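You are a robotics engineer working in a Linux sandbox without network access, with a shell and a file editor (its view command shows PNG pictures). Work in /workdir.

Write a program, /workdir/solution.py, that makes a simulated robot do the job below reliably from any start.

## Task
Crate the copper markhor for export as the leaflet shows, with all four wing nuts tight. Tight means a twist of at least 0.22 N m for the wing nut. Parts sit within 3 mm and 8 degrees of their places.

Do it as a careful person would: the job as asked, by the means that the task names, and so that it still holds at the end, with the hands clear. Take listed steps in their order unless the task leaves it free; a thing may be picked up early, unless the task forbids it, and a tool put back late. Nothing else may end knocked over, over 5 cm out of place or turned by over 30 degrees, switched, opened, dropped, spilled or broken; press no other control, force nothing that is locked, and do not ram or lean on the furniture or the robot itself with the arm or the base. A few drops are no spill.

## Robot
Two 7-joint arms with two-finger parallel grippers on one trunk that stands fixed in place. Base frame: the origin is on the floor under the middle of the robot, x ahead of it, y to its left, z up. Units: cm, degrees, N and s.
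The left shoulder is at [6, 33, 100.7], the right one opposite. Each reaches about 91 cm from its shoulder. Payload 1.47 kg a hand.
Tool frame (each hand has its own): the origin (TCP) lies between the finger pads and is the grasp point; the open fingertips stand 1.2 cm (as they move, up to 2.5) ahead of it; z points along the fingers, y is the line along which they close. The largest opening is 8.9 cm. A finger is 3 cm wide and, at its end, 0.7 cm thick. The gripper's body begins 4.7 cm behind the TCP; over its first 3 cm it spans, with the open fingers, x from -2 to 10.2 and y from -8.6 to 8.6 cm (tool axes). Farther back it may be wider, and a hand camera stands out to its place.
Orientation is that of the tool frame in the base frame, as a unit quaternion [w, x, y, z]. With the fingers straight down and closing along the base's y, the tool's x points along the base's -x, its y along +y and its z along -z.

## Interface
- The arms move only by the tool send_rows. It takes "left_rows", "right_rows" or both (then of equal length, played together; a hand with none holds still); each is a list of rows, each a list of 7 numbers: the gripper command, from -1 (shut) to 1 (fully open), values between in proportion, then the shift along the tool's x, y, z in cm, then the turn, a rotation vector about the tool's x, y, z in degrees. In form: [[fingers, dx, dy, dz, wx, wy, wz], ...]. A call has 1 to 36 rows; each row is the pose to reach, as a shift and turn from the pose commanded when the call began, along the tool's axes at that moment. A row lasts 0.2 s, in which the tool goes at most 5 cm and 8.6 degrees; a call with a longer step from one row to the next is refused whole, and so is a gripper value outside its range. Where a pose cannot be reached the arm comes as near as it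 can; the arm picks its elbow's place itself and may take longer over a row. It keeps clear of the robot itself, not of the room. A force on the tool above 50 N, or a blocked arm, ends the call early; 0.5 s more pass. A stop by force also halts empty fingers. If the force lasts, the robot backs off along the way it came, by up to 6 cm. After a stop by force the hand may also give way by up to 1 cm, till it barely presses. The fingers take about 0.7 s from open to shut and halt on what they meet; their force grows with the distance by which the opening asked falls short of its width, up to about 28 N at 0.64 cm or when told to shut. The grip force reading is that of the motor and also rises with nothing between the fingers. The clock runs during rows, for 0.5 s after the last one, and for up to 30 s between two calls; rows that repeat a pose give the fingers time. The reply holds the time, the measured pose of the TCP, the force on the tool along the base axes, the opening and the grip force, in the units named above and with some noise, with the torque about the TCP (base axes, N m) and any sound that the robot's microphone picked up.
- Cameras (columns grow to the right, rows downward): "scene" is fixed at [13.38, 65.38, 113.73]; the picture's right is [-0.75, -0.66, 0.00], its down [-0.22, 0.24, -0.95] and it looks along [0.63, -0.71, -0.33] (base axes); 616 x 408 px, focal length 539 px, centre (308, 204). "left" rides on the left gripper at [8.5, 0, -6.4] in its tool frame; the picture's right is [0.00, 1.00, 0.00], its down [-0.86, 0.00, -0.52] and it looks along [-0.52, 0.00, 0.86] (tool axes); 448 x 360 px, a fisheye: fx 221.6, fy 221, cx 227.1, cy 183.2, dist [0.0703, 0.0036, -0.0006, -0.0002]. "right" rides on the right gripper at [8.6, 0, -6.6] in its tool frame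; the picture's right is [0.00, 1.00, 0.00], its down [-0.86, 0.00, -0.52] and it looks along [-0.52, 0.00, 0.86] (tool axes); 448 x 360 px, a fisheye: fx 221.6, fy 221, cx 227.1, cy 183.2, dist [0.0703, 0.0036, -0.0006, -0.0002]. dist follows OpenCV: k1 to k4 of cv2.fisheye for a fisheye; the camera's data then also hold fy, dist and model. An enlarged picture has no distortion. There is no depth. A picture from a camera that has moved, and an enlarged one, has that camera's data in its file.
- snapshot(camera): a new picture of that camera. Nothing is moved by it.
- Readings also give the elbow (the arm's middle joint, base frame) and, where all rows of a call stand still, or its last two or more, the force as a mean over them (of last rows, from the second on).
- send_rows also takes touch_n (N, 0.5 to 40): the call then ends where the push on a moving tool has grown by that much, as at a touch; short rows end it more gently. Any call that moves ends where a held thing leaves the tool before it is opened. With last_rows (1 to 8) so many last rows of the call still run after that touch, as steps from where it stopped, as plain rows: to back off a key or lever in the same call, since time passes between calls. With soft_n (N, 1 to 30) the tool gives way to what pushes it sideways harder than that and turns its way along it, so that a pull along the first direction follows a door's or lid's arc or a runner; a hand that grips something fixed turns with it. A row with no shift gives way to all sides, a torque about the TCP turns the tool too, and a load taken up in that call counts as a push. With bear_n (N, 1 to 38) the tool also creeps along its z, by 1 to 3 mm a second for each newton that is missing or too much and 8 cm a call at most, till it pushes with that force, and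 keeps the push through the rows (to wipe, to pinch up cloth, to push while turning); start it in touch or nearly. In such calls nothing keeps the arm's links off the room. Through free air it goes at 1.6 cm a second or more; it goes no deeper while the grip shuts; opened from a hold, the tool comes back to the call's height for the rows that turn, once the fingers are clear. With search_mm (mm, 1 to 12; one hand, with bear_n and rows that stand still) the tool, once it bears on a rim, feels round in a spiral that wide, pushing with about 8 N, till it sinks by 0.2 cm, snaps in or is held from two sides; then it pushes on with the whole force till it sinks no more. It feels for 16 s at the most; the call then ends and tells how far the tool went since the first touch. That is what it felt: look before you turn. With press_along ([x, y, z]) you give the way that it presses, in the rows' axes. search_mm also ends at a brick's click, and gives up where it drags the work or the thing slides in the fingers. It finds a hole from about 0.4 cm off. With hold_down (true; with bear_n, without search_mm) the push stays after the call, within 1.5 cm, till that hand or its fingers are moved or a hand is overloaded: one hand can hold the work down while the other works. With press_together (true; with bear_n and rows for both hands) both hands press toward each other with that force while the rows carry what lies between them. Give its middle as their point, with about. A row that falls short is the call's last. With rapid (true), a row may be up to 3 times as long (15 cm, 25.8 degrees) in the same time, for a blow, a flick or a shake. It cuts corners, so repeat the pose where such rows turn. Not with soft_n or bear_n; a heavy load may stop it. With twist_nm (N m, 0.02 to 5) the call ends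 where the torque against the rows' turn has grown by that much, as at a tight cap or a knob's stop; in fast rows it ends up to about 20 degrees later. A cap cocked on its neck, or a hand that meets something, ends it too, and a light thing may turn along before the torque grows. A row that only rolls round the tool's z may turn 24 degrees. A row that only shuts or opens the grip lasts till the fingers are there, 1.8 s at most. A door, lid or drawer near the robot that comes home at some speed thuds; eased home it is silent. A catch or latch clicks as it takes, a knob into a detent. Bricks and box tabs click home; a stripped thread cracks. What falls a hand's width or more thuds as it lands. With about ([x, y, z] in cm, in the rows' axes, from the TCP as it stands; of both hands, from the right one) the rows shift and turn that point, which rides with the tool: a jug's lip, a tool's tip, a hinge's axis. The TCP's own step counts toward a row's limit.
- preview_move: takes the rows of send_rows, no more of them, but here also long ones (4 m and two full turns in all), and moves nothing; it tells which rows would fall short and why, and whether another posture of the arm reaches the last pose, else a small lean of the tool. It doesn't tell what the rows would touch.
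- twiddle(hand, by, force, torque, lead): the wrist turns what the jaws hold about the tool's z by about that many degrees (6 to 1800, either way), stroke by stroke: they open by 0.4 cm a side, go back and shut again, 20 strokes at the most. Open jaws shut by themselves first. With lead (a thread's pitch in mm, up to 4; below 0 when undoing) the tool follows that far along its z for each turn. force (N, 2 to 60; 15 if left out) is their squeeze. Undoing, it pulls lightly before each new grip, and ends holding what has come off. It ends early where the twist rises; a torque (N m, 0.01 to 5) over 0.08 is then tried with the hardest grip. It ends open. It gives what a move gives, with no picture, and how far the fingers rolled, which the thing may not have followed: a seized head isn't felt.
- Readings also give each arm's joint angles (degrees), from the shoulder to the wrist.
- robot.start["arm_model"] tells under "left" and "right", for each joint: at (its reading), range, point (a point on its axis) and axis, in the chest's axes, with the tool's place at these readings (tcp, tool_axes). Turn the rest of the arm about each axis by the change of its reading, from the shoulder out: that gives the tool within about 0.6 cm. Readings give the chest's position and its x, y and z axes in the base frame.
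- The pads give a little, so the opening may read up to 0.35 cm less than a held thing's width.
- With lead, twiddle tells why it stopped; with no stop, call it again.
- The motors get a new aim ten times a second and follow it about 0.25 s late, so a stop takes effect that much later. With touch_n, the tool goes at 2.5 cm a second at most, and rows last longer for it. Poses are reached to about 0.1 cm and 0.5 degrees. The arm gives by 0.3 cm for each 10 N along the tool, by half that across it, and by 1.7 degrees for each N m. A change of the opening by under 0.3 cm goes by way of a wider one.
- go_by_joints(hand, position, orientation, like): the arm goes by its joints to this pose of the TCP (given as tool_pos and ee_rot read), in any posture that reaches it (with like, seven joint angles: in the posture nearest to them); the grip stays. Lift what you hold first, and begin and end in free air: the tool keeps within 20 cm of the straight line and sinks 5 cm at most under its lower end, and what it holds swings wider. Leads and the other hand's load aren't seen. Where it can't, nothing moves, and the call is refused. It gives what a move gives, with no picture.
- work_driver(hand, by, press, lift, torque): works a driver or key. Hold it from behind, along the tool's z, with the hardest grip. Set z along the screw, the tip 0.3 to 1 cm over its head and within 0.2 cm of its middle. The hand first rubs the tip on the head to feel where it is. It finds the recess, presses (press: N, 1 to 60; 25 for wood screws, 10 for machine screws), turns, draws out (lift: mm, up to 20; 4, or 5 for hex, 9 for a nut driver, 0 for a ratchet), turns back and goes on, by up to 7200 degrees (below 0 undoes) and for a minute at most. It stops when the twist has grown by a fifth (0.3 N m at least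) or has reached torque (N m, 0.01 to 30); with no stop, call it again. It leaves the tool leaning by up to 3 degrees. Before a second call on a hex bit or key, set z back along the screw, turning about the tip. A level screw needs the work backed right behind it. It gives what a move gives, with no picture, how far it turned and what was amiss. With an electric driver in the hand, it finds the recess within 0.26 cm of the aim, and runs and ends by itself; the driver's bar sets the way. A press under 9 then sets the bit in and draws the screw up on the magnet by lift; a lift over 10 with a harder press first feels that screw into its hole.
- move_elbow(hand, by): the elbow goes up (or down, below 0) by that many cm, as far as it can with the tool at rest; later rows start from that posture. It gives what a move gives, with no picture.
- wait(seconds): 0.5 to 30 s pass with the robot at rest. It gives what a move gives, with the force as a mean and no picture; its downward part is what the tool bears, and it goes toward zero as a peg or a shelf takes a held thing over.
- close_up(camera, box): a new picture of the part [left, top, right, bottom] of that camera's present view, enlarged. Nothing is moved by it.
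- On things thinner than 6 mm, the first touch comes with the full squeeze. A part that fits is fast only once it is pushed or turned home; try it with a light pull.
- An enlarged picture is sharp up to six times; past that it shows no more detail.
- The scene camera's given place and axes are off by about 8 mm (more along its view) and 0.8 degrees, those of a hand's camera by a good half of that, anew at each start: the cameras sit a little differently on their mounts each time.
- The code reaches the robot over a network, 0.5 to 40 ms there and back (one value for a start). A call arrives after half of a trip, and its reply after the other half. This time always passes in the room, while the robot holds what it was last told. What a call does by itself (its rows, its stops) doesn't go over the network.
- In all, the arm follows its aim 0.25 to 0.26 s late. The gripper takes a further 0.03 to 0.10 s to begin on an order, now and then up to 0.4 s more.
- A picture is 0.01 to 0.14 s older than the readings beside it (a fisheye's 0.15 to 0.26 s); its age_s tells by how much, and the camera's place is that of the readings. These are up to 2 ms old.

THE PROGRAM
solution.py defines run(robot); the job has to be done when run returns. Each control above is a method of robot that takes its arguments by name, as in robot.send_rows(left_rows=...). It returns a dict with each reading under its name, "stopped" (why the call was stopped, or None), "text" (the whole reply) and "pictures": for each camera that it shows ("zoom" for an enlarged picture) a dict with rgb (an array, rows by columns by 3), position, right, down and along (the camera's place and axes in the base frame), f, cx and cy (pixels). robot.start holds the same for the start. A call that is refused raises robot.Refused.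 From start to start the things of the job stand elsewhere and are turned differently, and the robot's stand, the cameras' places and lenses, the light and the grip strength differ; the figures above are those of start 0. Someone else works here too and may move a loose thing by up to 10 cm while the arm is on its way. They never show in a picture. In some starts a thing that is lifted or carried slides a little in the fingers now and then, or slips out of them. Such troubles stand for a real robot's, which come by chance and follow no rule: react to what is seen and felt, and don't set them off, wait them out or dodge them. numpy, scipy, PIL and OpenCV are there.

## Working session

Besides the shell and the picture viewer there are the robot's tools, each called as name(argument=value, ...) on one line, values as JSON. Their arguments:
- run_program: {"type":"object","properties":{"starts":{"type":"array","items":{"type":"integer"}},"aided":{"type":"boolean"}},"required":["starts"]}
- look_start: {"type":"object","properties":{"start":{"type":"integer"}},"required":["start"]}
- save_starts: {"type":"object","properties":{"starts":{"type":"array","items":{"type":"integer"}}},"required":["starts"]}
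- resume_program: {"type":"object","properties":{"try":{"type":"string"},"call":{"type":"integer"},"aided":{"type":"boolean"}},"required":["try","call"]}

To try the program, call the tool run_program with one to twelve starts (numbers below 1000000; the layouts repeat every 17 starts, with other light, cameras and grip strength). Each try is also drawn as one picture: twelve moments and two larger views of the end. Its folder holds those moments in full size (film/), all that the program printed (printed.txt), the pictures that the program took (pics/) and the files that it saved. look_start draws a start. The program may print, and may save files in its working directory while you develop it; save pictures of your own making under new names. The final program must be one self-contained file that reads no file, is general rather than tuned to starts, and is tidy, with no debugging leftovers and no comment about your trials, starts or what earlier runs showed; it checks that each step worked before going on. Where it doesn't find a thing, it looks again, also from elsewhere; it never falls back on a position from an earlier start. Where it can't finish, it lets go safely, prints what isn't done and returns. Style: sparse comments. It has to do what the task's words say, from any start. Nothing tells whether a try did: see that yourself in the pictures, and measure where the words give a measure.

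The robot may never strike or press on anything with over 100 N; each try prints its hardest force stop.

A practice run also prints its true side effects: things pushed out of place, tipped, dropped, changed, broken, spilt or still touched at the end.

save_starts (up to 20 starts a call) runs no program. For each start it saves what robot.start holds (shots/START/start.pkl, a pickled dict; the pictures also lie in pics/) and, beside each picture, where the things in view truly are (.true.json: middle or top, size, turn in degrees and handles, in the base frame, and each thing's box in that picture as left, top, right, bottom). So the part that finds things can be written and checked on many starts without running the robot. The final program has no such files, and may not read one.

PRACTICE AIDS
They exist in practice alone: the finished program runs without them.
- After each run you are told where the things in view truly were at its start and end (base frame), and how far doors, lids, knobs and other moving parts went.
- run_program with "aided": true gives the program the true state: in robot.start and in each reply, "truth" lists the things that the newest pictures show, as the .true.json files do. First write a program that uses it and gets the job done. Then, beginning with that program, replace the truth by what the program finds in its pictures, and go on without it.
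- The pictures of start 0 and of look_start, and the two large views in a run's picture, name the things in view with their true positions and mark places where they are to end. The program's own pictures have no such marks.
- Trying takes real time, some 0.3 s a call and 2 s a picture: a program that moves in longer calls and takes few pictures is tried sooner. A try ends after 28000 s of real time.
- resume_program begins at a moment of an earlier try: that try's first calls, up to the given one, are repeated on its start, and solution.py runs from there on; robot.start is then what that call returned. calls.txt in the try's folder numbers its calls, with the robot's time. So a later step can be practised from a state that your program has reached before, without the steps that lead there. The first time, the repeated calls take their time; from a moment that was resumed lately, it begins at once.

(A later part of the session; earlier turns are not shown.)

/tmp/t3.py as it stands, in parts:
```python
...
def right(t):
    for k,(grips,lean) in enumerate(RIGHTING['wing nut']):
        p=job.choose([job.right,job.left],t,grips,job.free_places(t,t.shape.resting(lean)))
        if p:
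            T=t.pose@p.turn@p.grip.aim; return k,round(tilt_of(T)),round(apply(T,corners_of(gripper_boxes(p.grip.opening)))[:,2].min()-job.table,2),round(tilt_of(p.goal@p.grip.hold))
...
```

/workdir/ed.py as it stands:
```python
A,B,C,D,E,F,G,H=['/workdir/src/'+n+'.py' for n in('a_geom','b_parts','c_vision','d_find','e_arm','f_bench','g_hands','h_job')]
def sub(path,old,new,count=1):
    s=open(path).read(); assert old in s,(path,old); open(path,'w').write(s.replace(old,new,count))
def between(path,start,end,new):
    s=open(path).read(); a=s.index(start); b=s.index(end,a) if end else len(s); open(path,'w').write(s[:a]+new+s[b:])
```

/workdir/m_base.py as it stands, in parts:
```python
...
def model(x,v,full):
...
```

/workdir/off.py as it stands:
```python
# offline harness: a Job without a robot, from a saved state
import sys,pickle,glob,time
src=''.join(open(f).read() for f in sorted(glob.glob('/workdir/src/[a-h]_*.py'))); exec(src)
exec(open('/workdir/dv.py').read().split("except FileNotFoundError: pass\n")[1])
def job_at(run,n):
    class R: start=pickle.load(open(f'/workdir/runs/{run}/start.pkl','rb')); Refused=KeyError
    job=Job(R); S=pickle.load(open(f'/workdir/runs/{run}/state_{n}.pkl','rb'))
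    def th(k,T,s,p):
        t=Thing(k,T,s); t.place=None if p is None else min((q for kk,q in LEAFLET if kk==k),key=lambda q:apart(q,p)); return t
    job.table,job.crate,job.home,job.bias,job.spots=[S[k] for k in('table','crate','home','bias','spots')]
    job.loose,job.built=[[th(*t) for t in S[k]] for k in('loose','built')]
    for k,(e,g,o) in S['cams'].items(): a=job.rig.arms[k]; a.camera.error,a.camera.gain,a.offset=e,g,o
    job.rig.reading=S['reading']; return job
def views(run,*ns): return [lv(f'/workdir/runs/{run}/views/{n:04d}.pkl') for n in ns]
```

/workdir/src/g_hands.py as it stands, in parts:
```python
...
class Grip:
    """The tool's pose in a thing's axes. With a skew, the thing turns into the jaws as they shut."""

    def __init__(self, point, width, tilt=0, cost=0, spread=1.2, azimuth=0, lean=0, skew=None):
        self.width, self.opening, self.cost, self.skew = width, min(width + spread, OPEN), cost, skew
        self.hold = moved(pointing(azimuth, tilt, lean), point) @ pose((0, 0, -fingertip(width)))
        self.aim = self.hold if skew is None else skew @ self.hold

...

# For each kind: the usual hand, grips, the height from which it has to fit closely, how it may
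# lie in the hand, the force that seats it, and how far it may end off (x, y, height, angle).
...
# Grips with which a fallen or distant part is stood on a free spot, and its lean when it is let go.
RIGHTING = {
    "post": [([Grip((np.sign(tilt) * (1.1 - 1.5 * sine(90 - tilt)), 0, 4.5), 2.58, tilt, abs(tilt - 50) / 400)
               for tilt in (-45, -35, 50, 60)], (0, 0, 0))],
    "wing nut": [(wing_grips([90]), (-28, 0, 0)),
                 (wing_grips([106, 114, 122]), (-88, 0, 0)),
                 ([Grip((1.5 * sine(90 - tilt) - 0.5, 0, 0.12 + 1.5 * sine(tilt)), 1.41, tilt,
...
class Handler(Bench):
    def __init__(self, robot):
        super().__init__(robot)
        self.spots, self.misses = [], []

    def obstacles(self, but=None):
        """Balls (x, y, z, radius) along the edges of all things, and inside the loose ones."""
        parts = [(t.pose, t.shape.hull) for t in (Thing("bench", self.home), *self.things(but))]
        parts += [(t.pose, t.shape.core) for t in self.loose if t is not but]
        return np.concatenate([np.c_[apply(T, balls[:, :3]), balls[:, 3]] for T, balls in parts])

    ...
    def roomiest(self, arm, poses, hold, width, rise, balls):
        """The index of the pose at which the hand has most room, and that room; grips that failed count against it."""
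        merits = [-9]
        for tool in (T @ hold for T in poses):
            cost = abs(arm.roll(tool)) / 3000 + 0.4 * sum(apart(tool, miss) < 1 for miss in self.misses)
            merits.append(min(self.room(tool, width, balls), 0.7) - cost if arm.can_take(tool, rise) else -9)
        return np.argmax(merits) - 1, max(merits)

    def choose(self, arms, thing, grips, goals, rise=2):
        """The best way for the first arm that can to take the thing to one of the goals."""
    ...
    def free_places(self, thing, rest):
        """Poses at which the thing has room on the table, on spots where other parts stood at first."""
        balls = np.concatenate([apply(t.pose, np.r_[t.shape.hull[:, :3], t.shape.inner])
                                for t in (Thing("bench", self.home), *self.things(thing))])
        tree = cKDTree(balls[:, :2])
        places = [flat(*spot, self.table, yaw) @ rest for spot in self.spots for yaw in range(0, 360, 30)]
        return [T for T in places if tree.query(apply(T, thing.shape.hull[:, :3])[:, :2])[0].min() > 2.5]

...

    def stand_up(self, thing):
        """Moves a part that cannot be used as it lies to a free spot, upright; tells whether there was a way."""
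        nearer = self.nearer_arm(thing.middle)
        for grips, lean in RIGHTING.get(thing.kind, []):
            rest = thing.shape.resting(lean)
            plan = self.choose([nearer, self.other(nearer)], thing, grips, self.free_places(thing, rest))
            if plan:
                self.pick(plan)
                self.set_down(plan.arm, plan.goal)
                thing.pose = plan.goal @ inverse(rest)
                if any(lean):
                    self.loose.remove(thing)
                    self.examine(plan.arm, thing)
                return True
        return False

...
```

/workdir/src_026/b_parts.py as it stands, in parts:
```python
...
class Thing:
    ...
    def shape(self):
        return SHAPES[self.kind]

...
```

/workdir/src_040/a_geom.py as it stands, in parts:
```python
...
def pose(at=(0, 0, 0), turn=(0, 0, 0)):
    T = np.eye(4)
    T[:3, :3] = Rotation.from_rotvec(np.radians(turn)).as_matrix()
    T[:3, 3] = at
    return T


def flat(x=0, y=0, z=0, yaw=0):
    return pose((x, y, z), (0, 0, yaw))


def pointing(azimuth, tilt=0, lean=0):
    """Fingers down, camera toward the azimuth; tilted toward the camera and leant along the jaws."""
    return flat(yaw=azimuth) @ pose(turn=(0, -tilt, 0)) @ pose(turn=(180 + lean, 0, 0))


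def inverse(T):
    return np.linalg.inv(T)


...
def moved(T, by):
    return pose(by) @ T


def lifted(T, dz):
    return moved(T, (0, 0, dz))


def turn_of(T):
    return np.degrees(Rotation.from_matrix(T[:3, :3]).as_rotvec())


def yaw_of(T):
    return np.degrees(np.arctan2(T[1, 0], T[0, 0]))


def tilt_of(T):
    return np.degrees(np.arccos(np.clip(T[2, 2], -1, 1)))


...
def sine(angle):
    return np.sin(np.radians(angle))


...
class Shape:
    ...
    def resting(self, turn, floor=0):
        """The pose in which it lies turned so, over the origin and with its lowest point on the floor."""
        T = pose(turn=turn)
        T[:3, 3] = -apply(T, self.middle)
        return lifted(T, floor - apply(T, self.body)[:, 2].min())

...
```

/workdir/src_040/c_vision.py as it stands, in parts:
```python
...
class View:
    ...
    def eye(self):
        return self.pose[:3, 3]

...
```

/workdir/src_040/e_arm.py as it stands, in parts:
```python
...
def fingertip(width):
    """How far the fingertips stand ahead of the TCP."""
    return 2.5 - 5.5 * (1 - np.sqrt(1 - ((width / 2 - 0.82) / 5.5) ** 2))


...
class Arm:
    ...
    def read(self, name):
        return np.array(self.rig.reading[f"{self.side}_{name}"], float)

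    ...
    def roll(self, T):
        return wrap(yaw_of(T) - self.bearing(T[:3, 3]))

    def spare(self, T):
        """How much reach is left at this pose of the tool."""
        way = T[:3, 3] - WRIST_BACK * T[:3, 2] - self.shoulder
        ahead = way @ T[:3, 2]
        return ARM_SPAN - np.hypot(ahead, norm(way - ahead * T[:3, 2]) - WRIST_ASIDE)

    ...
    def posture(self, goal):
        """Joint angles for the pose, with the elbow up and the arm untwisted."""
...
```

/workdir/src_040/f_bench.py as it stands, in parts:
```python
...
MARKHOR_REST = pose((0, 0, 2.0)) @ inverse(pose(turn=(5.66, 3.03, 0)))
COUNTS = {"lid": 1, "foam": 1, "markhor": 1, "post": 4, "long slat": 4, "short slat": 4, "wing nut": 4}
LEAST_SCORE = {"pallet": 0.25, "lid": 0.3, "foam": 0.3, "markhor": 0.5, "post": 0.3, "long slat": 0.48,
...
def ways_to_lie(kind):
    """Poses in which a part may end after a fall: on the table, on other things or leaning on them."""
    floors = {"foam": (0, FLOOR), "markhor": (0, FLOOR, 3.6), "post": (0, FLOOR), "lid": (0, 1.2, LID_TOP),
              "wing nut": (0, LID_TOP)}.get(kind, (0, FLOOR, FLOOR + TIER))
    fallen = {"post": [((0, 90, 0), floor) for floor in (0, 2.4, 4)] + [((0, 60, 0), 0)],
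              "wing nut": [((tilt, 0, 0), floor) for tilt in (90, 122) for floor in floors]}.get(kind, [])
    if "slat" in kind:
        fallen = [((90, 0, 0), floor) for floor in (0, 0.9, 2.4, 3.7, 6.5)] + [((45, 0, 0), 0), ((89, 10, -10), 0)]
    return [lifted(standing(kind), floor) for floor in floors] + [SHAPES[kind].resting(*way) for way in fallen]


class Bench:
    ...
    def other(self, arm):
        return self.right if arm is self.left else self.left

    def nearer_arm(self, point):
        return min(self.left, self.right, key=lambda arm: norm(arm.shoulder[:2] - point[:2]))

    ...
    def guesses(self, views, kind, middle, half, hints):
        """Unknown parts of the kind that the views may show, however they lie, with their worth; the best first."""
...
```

View /workdir/tmp/a.png

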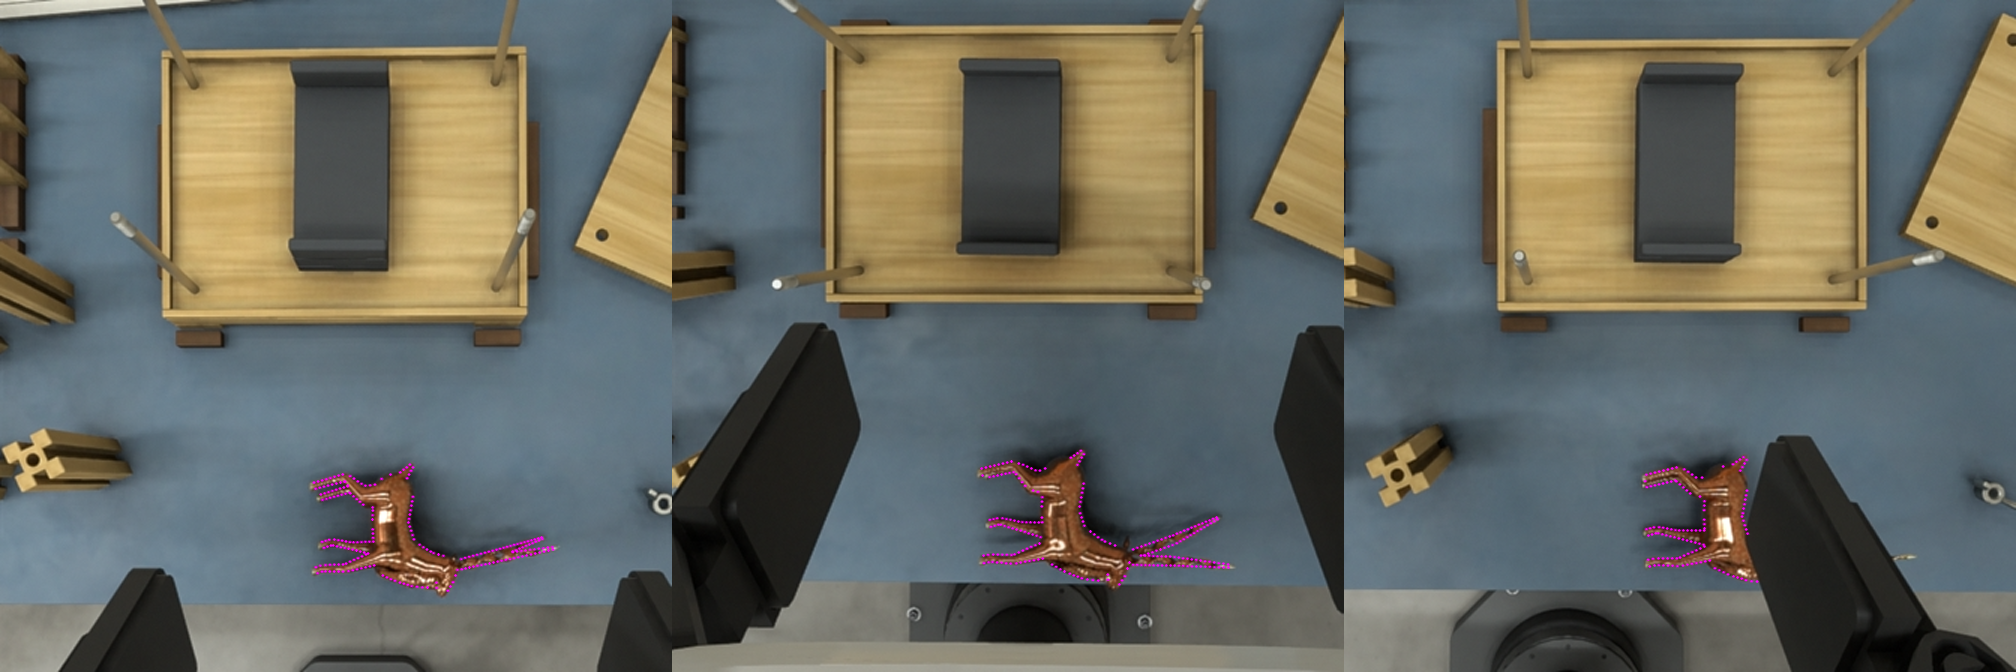

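```bash
cd /workdir; grep -H "slipped out of the" runs/*/printed.txt | sed 's#runs/[0-9]*_##; s#/printed.txt:Setback:##' | sort | uniq -c | awk '{print}' ; python3 - <<'EOF'
from ed import *
sub(F,'''COUNTS = {''','''MARKHOR_OVER = pose((0, 0, 1.9), (0, 180, 0)) @ pose(turn=(8.6, -2.3, 0))
COUNTS = {''')
sub(F,'''    fallen = {"post": [((0, 90, 0), floor) for floor in (0, 2.4, 4)] + [((0, 60, 0), 0)],
''','''    fallen = {"post": [((0, 90, 0), floor) for floor in (0, 2.4, 4)] + [((0, 60, 0), 0)],
              "markhor": [(turn_of(MARKHOR_OVER), floor + 0.2) for floor in floors],
''')
sub(G,'''    def __init__(self, point, width, tilt=0, cost=0, spread=1.2, azimuth=0, lean=0, skew=None):''','''    def __init__(self, point, width, tilt=0, cost=0, spread=1.2, azimuth=0, lean=0, skew=None, lying=np.eye(4)):''')
sub(G,'''        self.hold = moved(pointing(azimuth, tilt, lean), point) @ pose((0, 0, -fingertip(width)))''','''        self.hold = inverse(lying) @ moved(pointing(azimuth, tilt, lean), point) @ pose((0, 0, -fingertip(width)))''')
sub(G,'''# For each kind: the usual hand''','''def rump_grips(tilts):
    """Grips from the rump to the hoof of a markhor that lies on its wrong flank."""
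    return [Grip((2.3 - tilt / 90, 4.43, 0.3 + 1.5 * sine(abs(tilt))), 6.55, tilt, spread=1.4, azimuth=180,
                 lying=MARKHOR_OVER) for tilt in tilts]


# For each kind: the usual hand''')
sub(G,'''RIGHTING = {
''','''RIGHTING = {
    "markhor": [(rump_grips([56, 60, 52]), turn_of(pose(turn=(0, -113, 0)) @ MARKHOR_OVER)),
                (rump_grips([0, 15, -15, 30, -30]), turn_of(MARKHOR_OVER))],
''')
between(G,'''    def stand_up(self, thing):''','''            if plan:
                self.pick(plan)
                self.set_down''','''    def stand_up(self, thing):
        """Moves a part that cannot be used as it lies to a free spot, upright; tells whether there was a way."""
        nearer, ways, balls = self.nearer_arm(thing.middle), RIGHTING.get(thing.kind, []), self.obstacles(thing)
        arms = nearer, self.other(nearer)
        for grips, lean in ways:
            rest = thing.shape.resting(lean)
            places = self.free_places(thing, rest)
            if tilt_of(rest) > 150:
                # Still upside down: it has to lie ready for the grip that rolls it over.
                grip = ways[0][0][0]
                places = [T for T in places for arm in arms if abs(arm.roll(T @ grip.aim)) < 30
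                          and self.roomiest(arm, [T], grip.aim, grip.opening, 3, balls)[1] > 0.2]
            plan = self.choose(arms, thing, grips, places)
''')
EOF
cat > tmp/fl2.py <<'EOF'
exec(open('/workdir/off.py').read())
run='040_start307'; job=job_at(run,122)
V=views(run,143,146,149)
g=job.guesses(V,'markhor',np.array([65.5,-5,74]),(18,18),[])
for w,t in g: print(w,t.middle,tilt_of(t.pose))
t=g[0][1]; job.loose.append(t)
class Done(Exception): pass
def pick(plan):
    a=plan.arm; A=t.pose@plan.grip.aim; B=plan.goal@plan.grip.hold
    print('  ',a.side,'from',A[:3,3].round(1),'roll %.0f tilt %.0f spare %.0f'%(a.roll(A),180-tilt_of(A),a.spare(A)),'to',B[:3,3].round(1),'roll %.0f tilt %.0f spare %.0f'%(a.roll(B),180-tilt_of(B),a.spare(B)),'thing tilt %.0f yaw %.0f'%(tilt_of(plan.goal),yaw_of(plan.goal)), a.posture(A).round(), a.posture(B).round())
    t.pose=lifted(plan.goal,.2); raise Done
job.pick=pick
T0=t.pose
for T in [T0]+[flat(x,y,job.table,yaw)@MARKHOR_OVER for x,y in((57,-8),(60,0)) for yaw in range(0,360,45)]+[job.crate@flat(0,-1,3.6,yaw)@MARKHOR_OVER for yaw in (0,180)]:
    t.pose=T; print(T[:3,3].round(),round(yaw_of(T))); t0=time.time()
    for k in range(3):
        try: job.stand_up(t); print('   no way'); break
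        except Done:
            if tilt_of(t.pose)<100: break
print([job.right.model['range']])
EOF
time python3 tmp/fl2.py 2>&1 | grep -v choose
```

```text
      1 start1 the markhor slipped out of the right hand.
      1 start100 the markhor slipped out of the right hand.
      1 start104 the short slat slipped out of the left hand.
      1 start105 the post slipped out of the left hand.
      1 start107 the lid slipped out of the right hand.
      1 start13 the long slat slipped out of the left hand.
      1 start20 the short slat slipped out of the left hand.
      1 start201 the long slat slipped out of the left hand.
      1 start202 the short slat slipped out of the left hand.
      1 start202 the wing nut slipped out of the right hand.
      1 start208 the long slat slipped out of the left hand.
      1 start208 the post slipped out of the left hand.
      1 start208 the wing nut slipped out of the left hand.
      1 start208 the wing nut slipped out of the right hand.
      1 start209 the long slat slipped out of the left hand.
      1 start209 the short slat slipped out of the left hand.
      1 start210 the long slat slipped out of the left hand.
      1 start210 the pallet slipped out of the right hand.
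      1 start210 the post slipped out of the left hand.
      1 start304 the short slat slipped out of the left hand.
      1 start307 the markhor slipped out of the right hand.
      1 start31 the long slat slipped out of the left hand.
      1 start31 the markhor slipped out of the right hand.
      1 start7 the pallet slipped out of the left hand.
      2 start7 the pallet slipped out of the right hand.
      1 start8 the lid slipped out of the right hand.
0.6842940974986788 [ 54.35 -10.28  75.54] 171.10750884969244
0.08604489769254411 [49.75 -7.61 75.76] 166.9787412662943
0.0818248714308038 [70.76 -2.75 80.09] 163.72459541062375
0.05278099772726253 [58.42 -6.47 76.82] 12.575915992725342
0.05260104898835413 [53.92 -3.7  75.95] 166.46203534201072
0.05177477269606631 [78.1   1.8  77.79] 16.855064340266754
0.049934158173232414 [71.22  1.31 77.9 ] 12.037866756904474
0.04393483007534941 [51.64 -4.99 76.7 ] 7.135424686745035
0.04279273127726668 [79.12  2.04 79.15] 11.074828436317585
0.04273396329069212 [59.27 -5.59 78.1 ] 168.3529449730645
0.0424027435063529 [76.74  1.04 77.39] 176.61222798008086
0.037488052180185284 [70.86  1.   79.64] 4.966963636365772
0.03644382015807773 [69.82  1.79 78.99] 158.27043514246216
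0.031373274457285404 [ 74.56 -12.86  79.4 ] 8.134590053869553
0.026933950444742498 [ 73.72 -11.26  78.81] 163.3631659131336
0.02607617620609779 [75.19  1.2  78.66] 166.3202745053111
[ 54. -10.  76.] -178
   left from [56.3 -5.9 76. ] roll -140 tilt 0 spare 9 to [54.3  1.1 75.8] roll 3 tilt 0 spare 15 thing tilt 171 yaw -30 [  38.   47.   -0.   84.   -0.   49. -140.] [ 33.  37.   0. 102.   0.  42.   3.]
   left from [53.5  1.5 76.4] roll 4 tilt 56 spare 29 to [51.5 -8.5 80. ] roll -78 tilt 57 spare 3 thing tilt 65 yaw 60 [ 37.  44.  -1. 135.   6. -55.   1.] [ 65.  67. -11.  53. -38.  92. -52.]
[57. -8. 76.] -180
   left from [59.3 -3.6 76. ] roll -146 tilt 0 spare 8 to [54.3  1.1 75.8] roll 3 tilt 0 spare 15 thing tilt 171 yaw -30 [  34.   49.    0.   80.    0.   51. -146.] [ 33.  37.   0. 102.   0.  42.   3.]
   left from [53.5  1.5 76.4] roll 4 tilt 56 spare 29 to [51.5 -8.5 80. ] roll -78 tilt 57 spare 3 thing tilt 65 yaw 60 [ 37.  44.  -1. 135.   6. -55.   1.] [ 65.  67. -11.  53. -38.  92. -52.]
[57. -8. 76.] -135
   left from [55.5 -3.2 76. ] roll -99 tilt 0 spare 11 to [54.3  1.1 75.8] roll 3 tilt 0 spare 15 thing tilt 171 yaw -30 [ 36.  42.   0.  91.   0.  46. -99.] [ 33.  37.   0. 102.   0.  42.   3.]
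   left from [53.5  1.5 76.4] roll 4 tilt 56 spare 29 to [51.5 -8.5 80. ] roll -78 tilt 57 spare 3 thing tilt 65 yaw 60 [ 37.  44.  -1. 135.   6. -55.   1.] [ 65.  67. -11.  53. -38.  92. -52.]
[57. -8. 76.] -90
   right from [52.6 -4.7 76.4] roll -121 tilt 56 spare 3 to [ 55.7 -13.6  80. ] roll -51 tilt 57 spare 2 thing tilt 65 yaw 150 [ 51.  66.  -8.  57. -29. 100. 142.] [  3.  67.   7.  51.  27. 109.  36.]
[57. -8. 76.] -45
   right from [51.6 -8.8 76.4] roll -73 tilt 56 spare 22 to [ 55.7 -13.6  80. ] roll -51 tilt 57 spare 2 thing tilt 65 yaw 150 [ 57.  36. -10. 115. -65.  57. 144.] [  3.  67.   7.  51.  27. 109.  36.]
[57. -8. 76.] 0
   left from [ 53.7 -12.4  76.4] roll 44 tilt 56 spare 17 to [51.5 -8.5 80. ] roll -78 tilt 57 spare 3 thing tilt 65 yaw 60 [ 70.  46. -21. 100. -87.  30. 136.] [ 65.  67. -11.  53. -38.  92. -52.]
[57. -8. 76.] 45
   right from [ 57.8 -13.4  76.4] roll 24 tilt 56 spare 30 to [ 55.7 -13.6  80. ] roll -51 tilt 57 spare 2 thing tilt 65 yaw 150 [ -3.  45.   7. 131. -43. -50.  -1.] [  3.  67.   7.  51.  27. 109.  36.]
[57. -8. 76.] 90
   right from [ 61.4 -11.3  76.4] roll 69 tilt 60 spare 16 to [ 55.7 -13.6  80.1] roll -51 tilt 53 spare 3 thing tilt 65 yaw 150 [  -8.   47.   14.  100.   66.   57. -138.] [  4.  61.   6.  58.  26. 104.  35.]
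[57. -8. 76.] 135
   right from [61.8 -6.5 76. ] roll 110 tilt 0 spare 11 to [ 52.2 -11.6  75.8] roll -55 tilt 0 spare 22 thing tilt 171 yaw -30 [  25.   43.   -0.   90.   -0.   47. -110.] [ 25.  26.  -0. 120.  -0.  34.  55.]
   right from [ 51.3 -11.1  76.4] roll -56 tilt 56 spare 28 to [ 55.7 -13.6  80. ] roll -51 tilt 57 spare 2 thing tilt 65 yaw 150 [ 50.  29.  -8. 127. -88.  49. 151.] [  3.  67.   7.  51.  27. 109.  36.]
[60.  0. 76.] -180
   right from [62.3  4.4 76. ] roll 146 tilt 0 spare 5 to [ 52.2 -11.6  75.8] roll -55 tilt 0 spare 22 thing tilt 171 yaw -30 [  34.   55.   -0.   68.   -0.   57. -146.] [ 25.  26.  -0. 120.  -0.  34.  55.]
   right from [ 51.3 -11.1  76.4] roll -56 tilt 56 spare 28 to [ 55.7 -13.6  80. ] roll -51 tilt 57 spare 2 thing tilt 65 yaw 150 [ 50.  29.  -8. 127. -88.  49. 151.] [  3.  67.   7.  51.  27. 109.  36.]
[60.  0. 76.] -135
   left from [58.3  4.5 76.4] roll -106 tilt 15 spare 14 to [54.6  0.9 76.1] roll 3 tilt 15 spare 8 thing tilt 171 yaw -30 [ 37.  38.  -5. 101. -18.  40. -88.] [33. 48.  0. 79.  1. 68.  3.]
   left from [53.5  1.5 76.4] roll 4 tilt 56 spare 29 to [51.5 -8.5 80. ] roll -78 tilt 57 spare 3 thing tilt 65 yaw 60 [ 37.  44.  -1. 135.   6. -55.   1.] [ 65.  67. -11.  53. -38.  92. -52.]
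[60.  0. 76.] -90
   left from [55.6  2.3 76. ] roll -58 tilt 0 spare 14 to [54.3  1.1 75.8] roll 3 tilt 0 spare 15 thing tilt 171 yaw -30 [ 32.  37.   0. 100.   0.  42. -58.] [ 33.  37.   0. 102.   0.  42.   3.]
   left from [53.5  1.5 76.4] roll 4 tilt 56 spare 29 to [51.5 -8.5 80. ] roll -78 tilt 57 spare 3 thing tilt 65 yaw 60 [ 37.  44.  -1. 135.   6. -55.   1.] [ 65.  67. -11.  53. -38.  92. -52.]
[60.  0. 76.] -45
   left from [54.6 -0.8 76.4] roll -10 tilt 56 spare 27 to [51.5 -8.5 80. ] roll -78 tilt 57 spare 3 thing tilt 65 yaw 60 [ 25.  46.   2. 130. -18. -51.  -0.] [ 65.  67. -11.  53. -38.  92. -52.]
[60.  0. 76.] 0
   right from [56.7 -4.4 76.4] roll -29 tilt 56 spare 27 to [ 55.7 -13.6  80. ] roll -51 tilt 57 spare 2 thing tilt 65 yaw 150 [ 69.  51. -22. 123.  52. -38.   5.] [  3.  67.   7.  51.  27. 109.  36.]
[60.  0. 76.] 45
   right from [60.8 -5.4 76.4] roll 18 tilt 56 spare 25 to [ 55.7 -13.6  80. ] roll -51 tilt 57 spare 2 thing tilt 65 yaw 150 [ 10.  48.   5. 122. -34. -46.   3.] [  3.  67.   7.  51.  27. 109.  36.]
[60.  0. 76.] 90
   right from [64.4 -2.6 76.4] roll 63 tilt 15 spare 9 to [ 51.9 -11.4  76.1] roll -55 tilt 15 spare 25 thing tilt 171 yaw -30 [ 20.  47.   5.  85.  15.  43. -77.] [ 35.  24.  -7. 127. -25.  24.  81.]
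   right from [ 51.3 -11.1  76.4] roll -56 tilt 56 spare 28 to [ 55.7 -13.6  80. ] roll -51 tilt 57 spare 2 thing tilt 65 yaw 150 [ 50.  29.  -8. 127. -88.  49. 151.] [  3.  67.   7.  51.  27. 109.  36.]
[60.  0. 76.] 135
   no way
[76. -6. 79.] -180
   no way
[76. -6. 79.] 0
   right from [ 73.4 -10.4  79.6] roll -18 tilt 0 spare 1 to [ 52.2 -11.6  75.8] roll -55 tilt 0 spare 22 thing tilt 171 yaw -30 [19. 64. -0. 46. -0. 70. 18.] [ 25.  26.  -0. 120.  -0.  34.  55.]
   right from [ 51.3 -11.1  76.4] roll -56 tilt 56 spare 28 to [ 55.7 -13.6  80. ] roll -51 tilt 57 spare 2 thing tilt 65 yaw 150 [ 50.  29.  -8. 127. -88.  49. 151.] [  3.  67.   7.  51.  27. 109.  36.]
[[[-175.0, 175.0], [-116.0, 118.0], [-175.0, 175.0], [-3.0, 181.0], [-175.0, 175.0], [-95.0, 178.0], [-175.0, 175.0]]]
real	0m5.995s
user	0m8.297s
sys	0m0.113s
```

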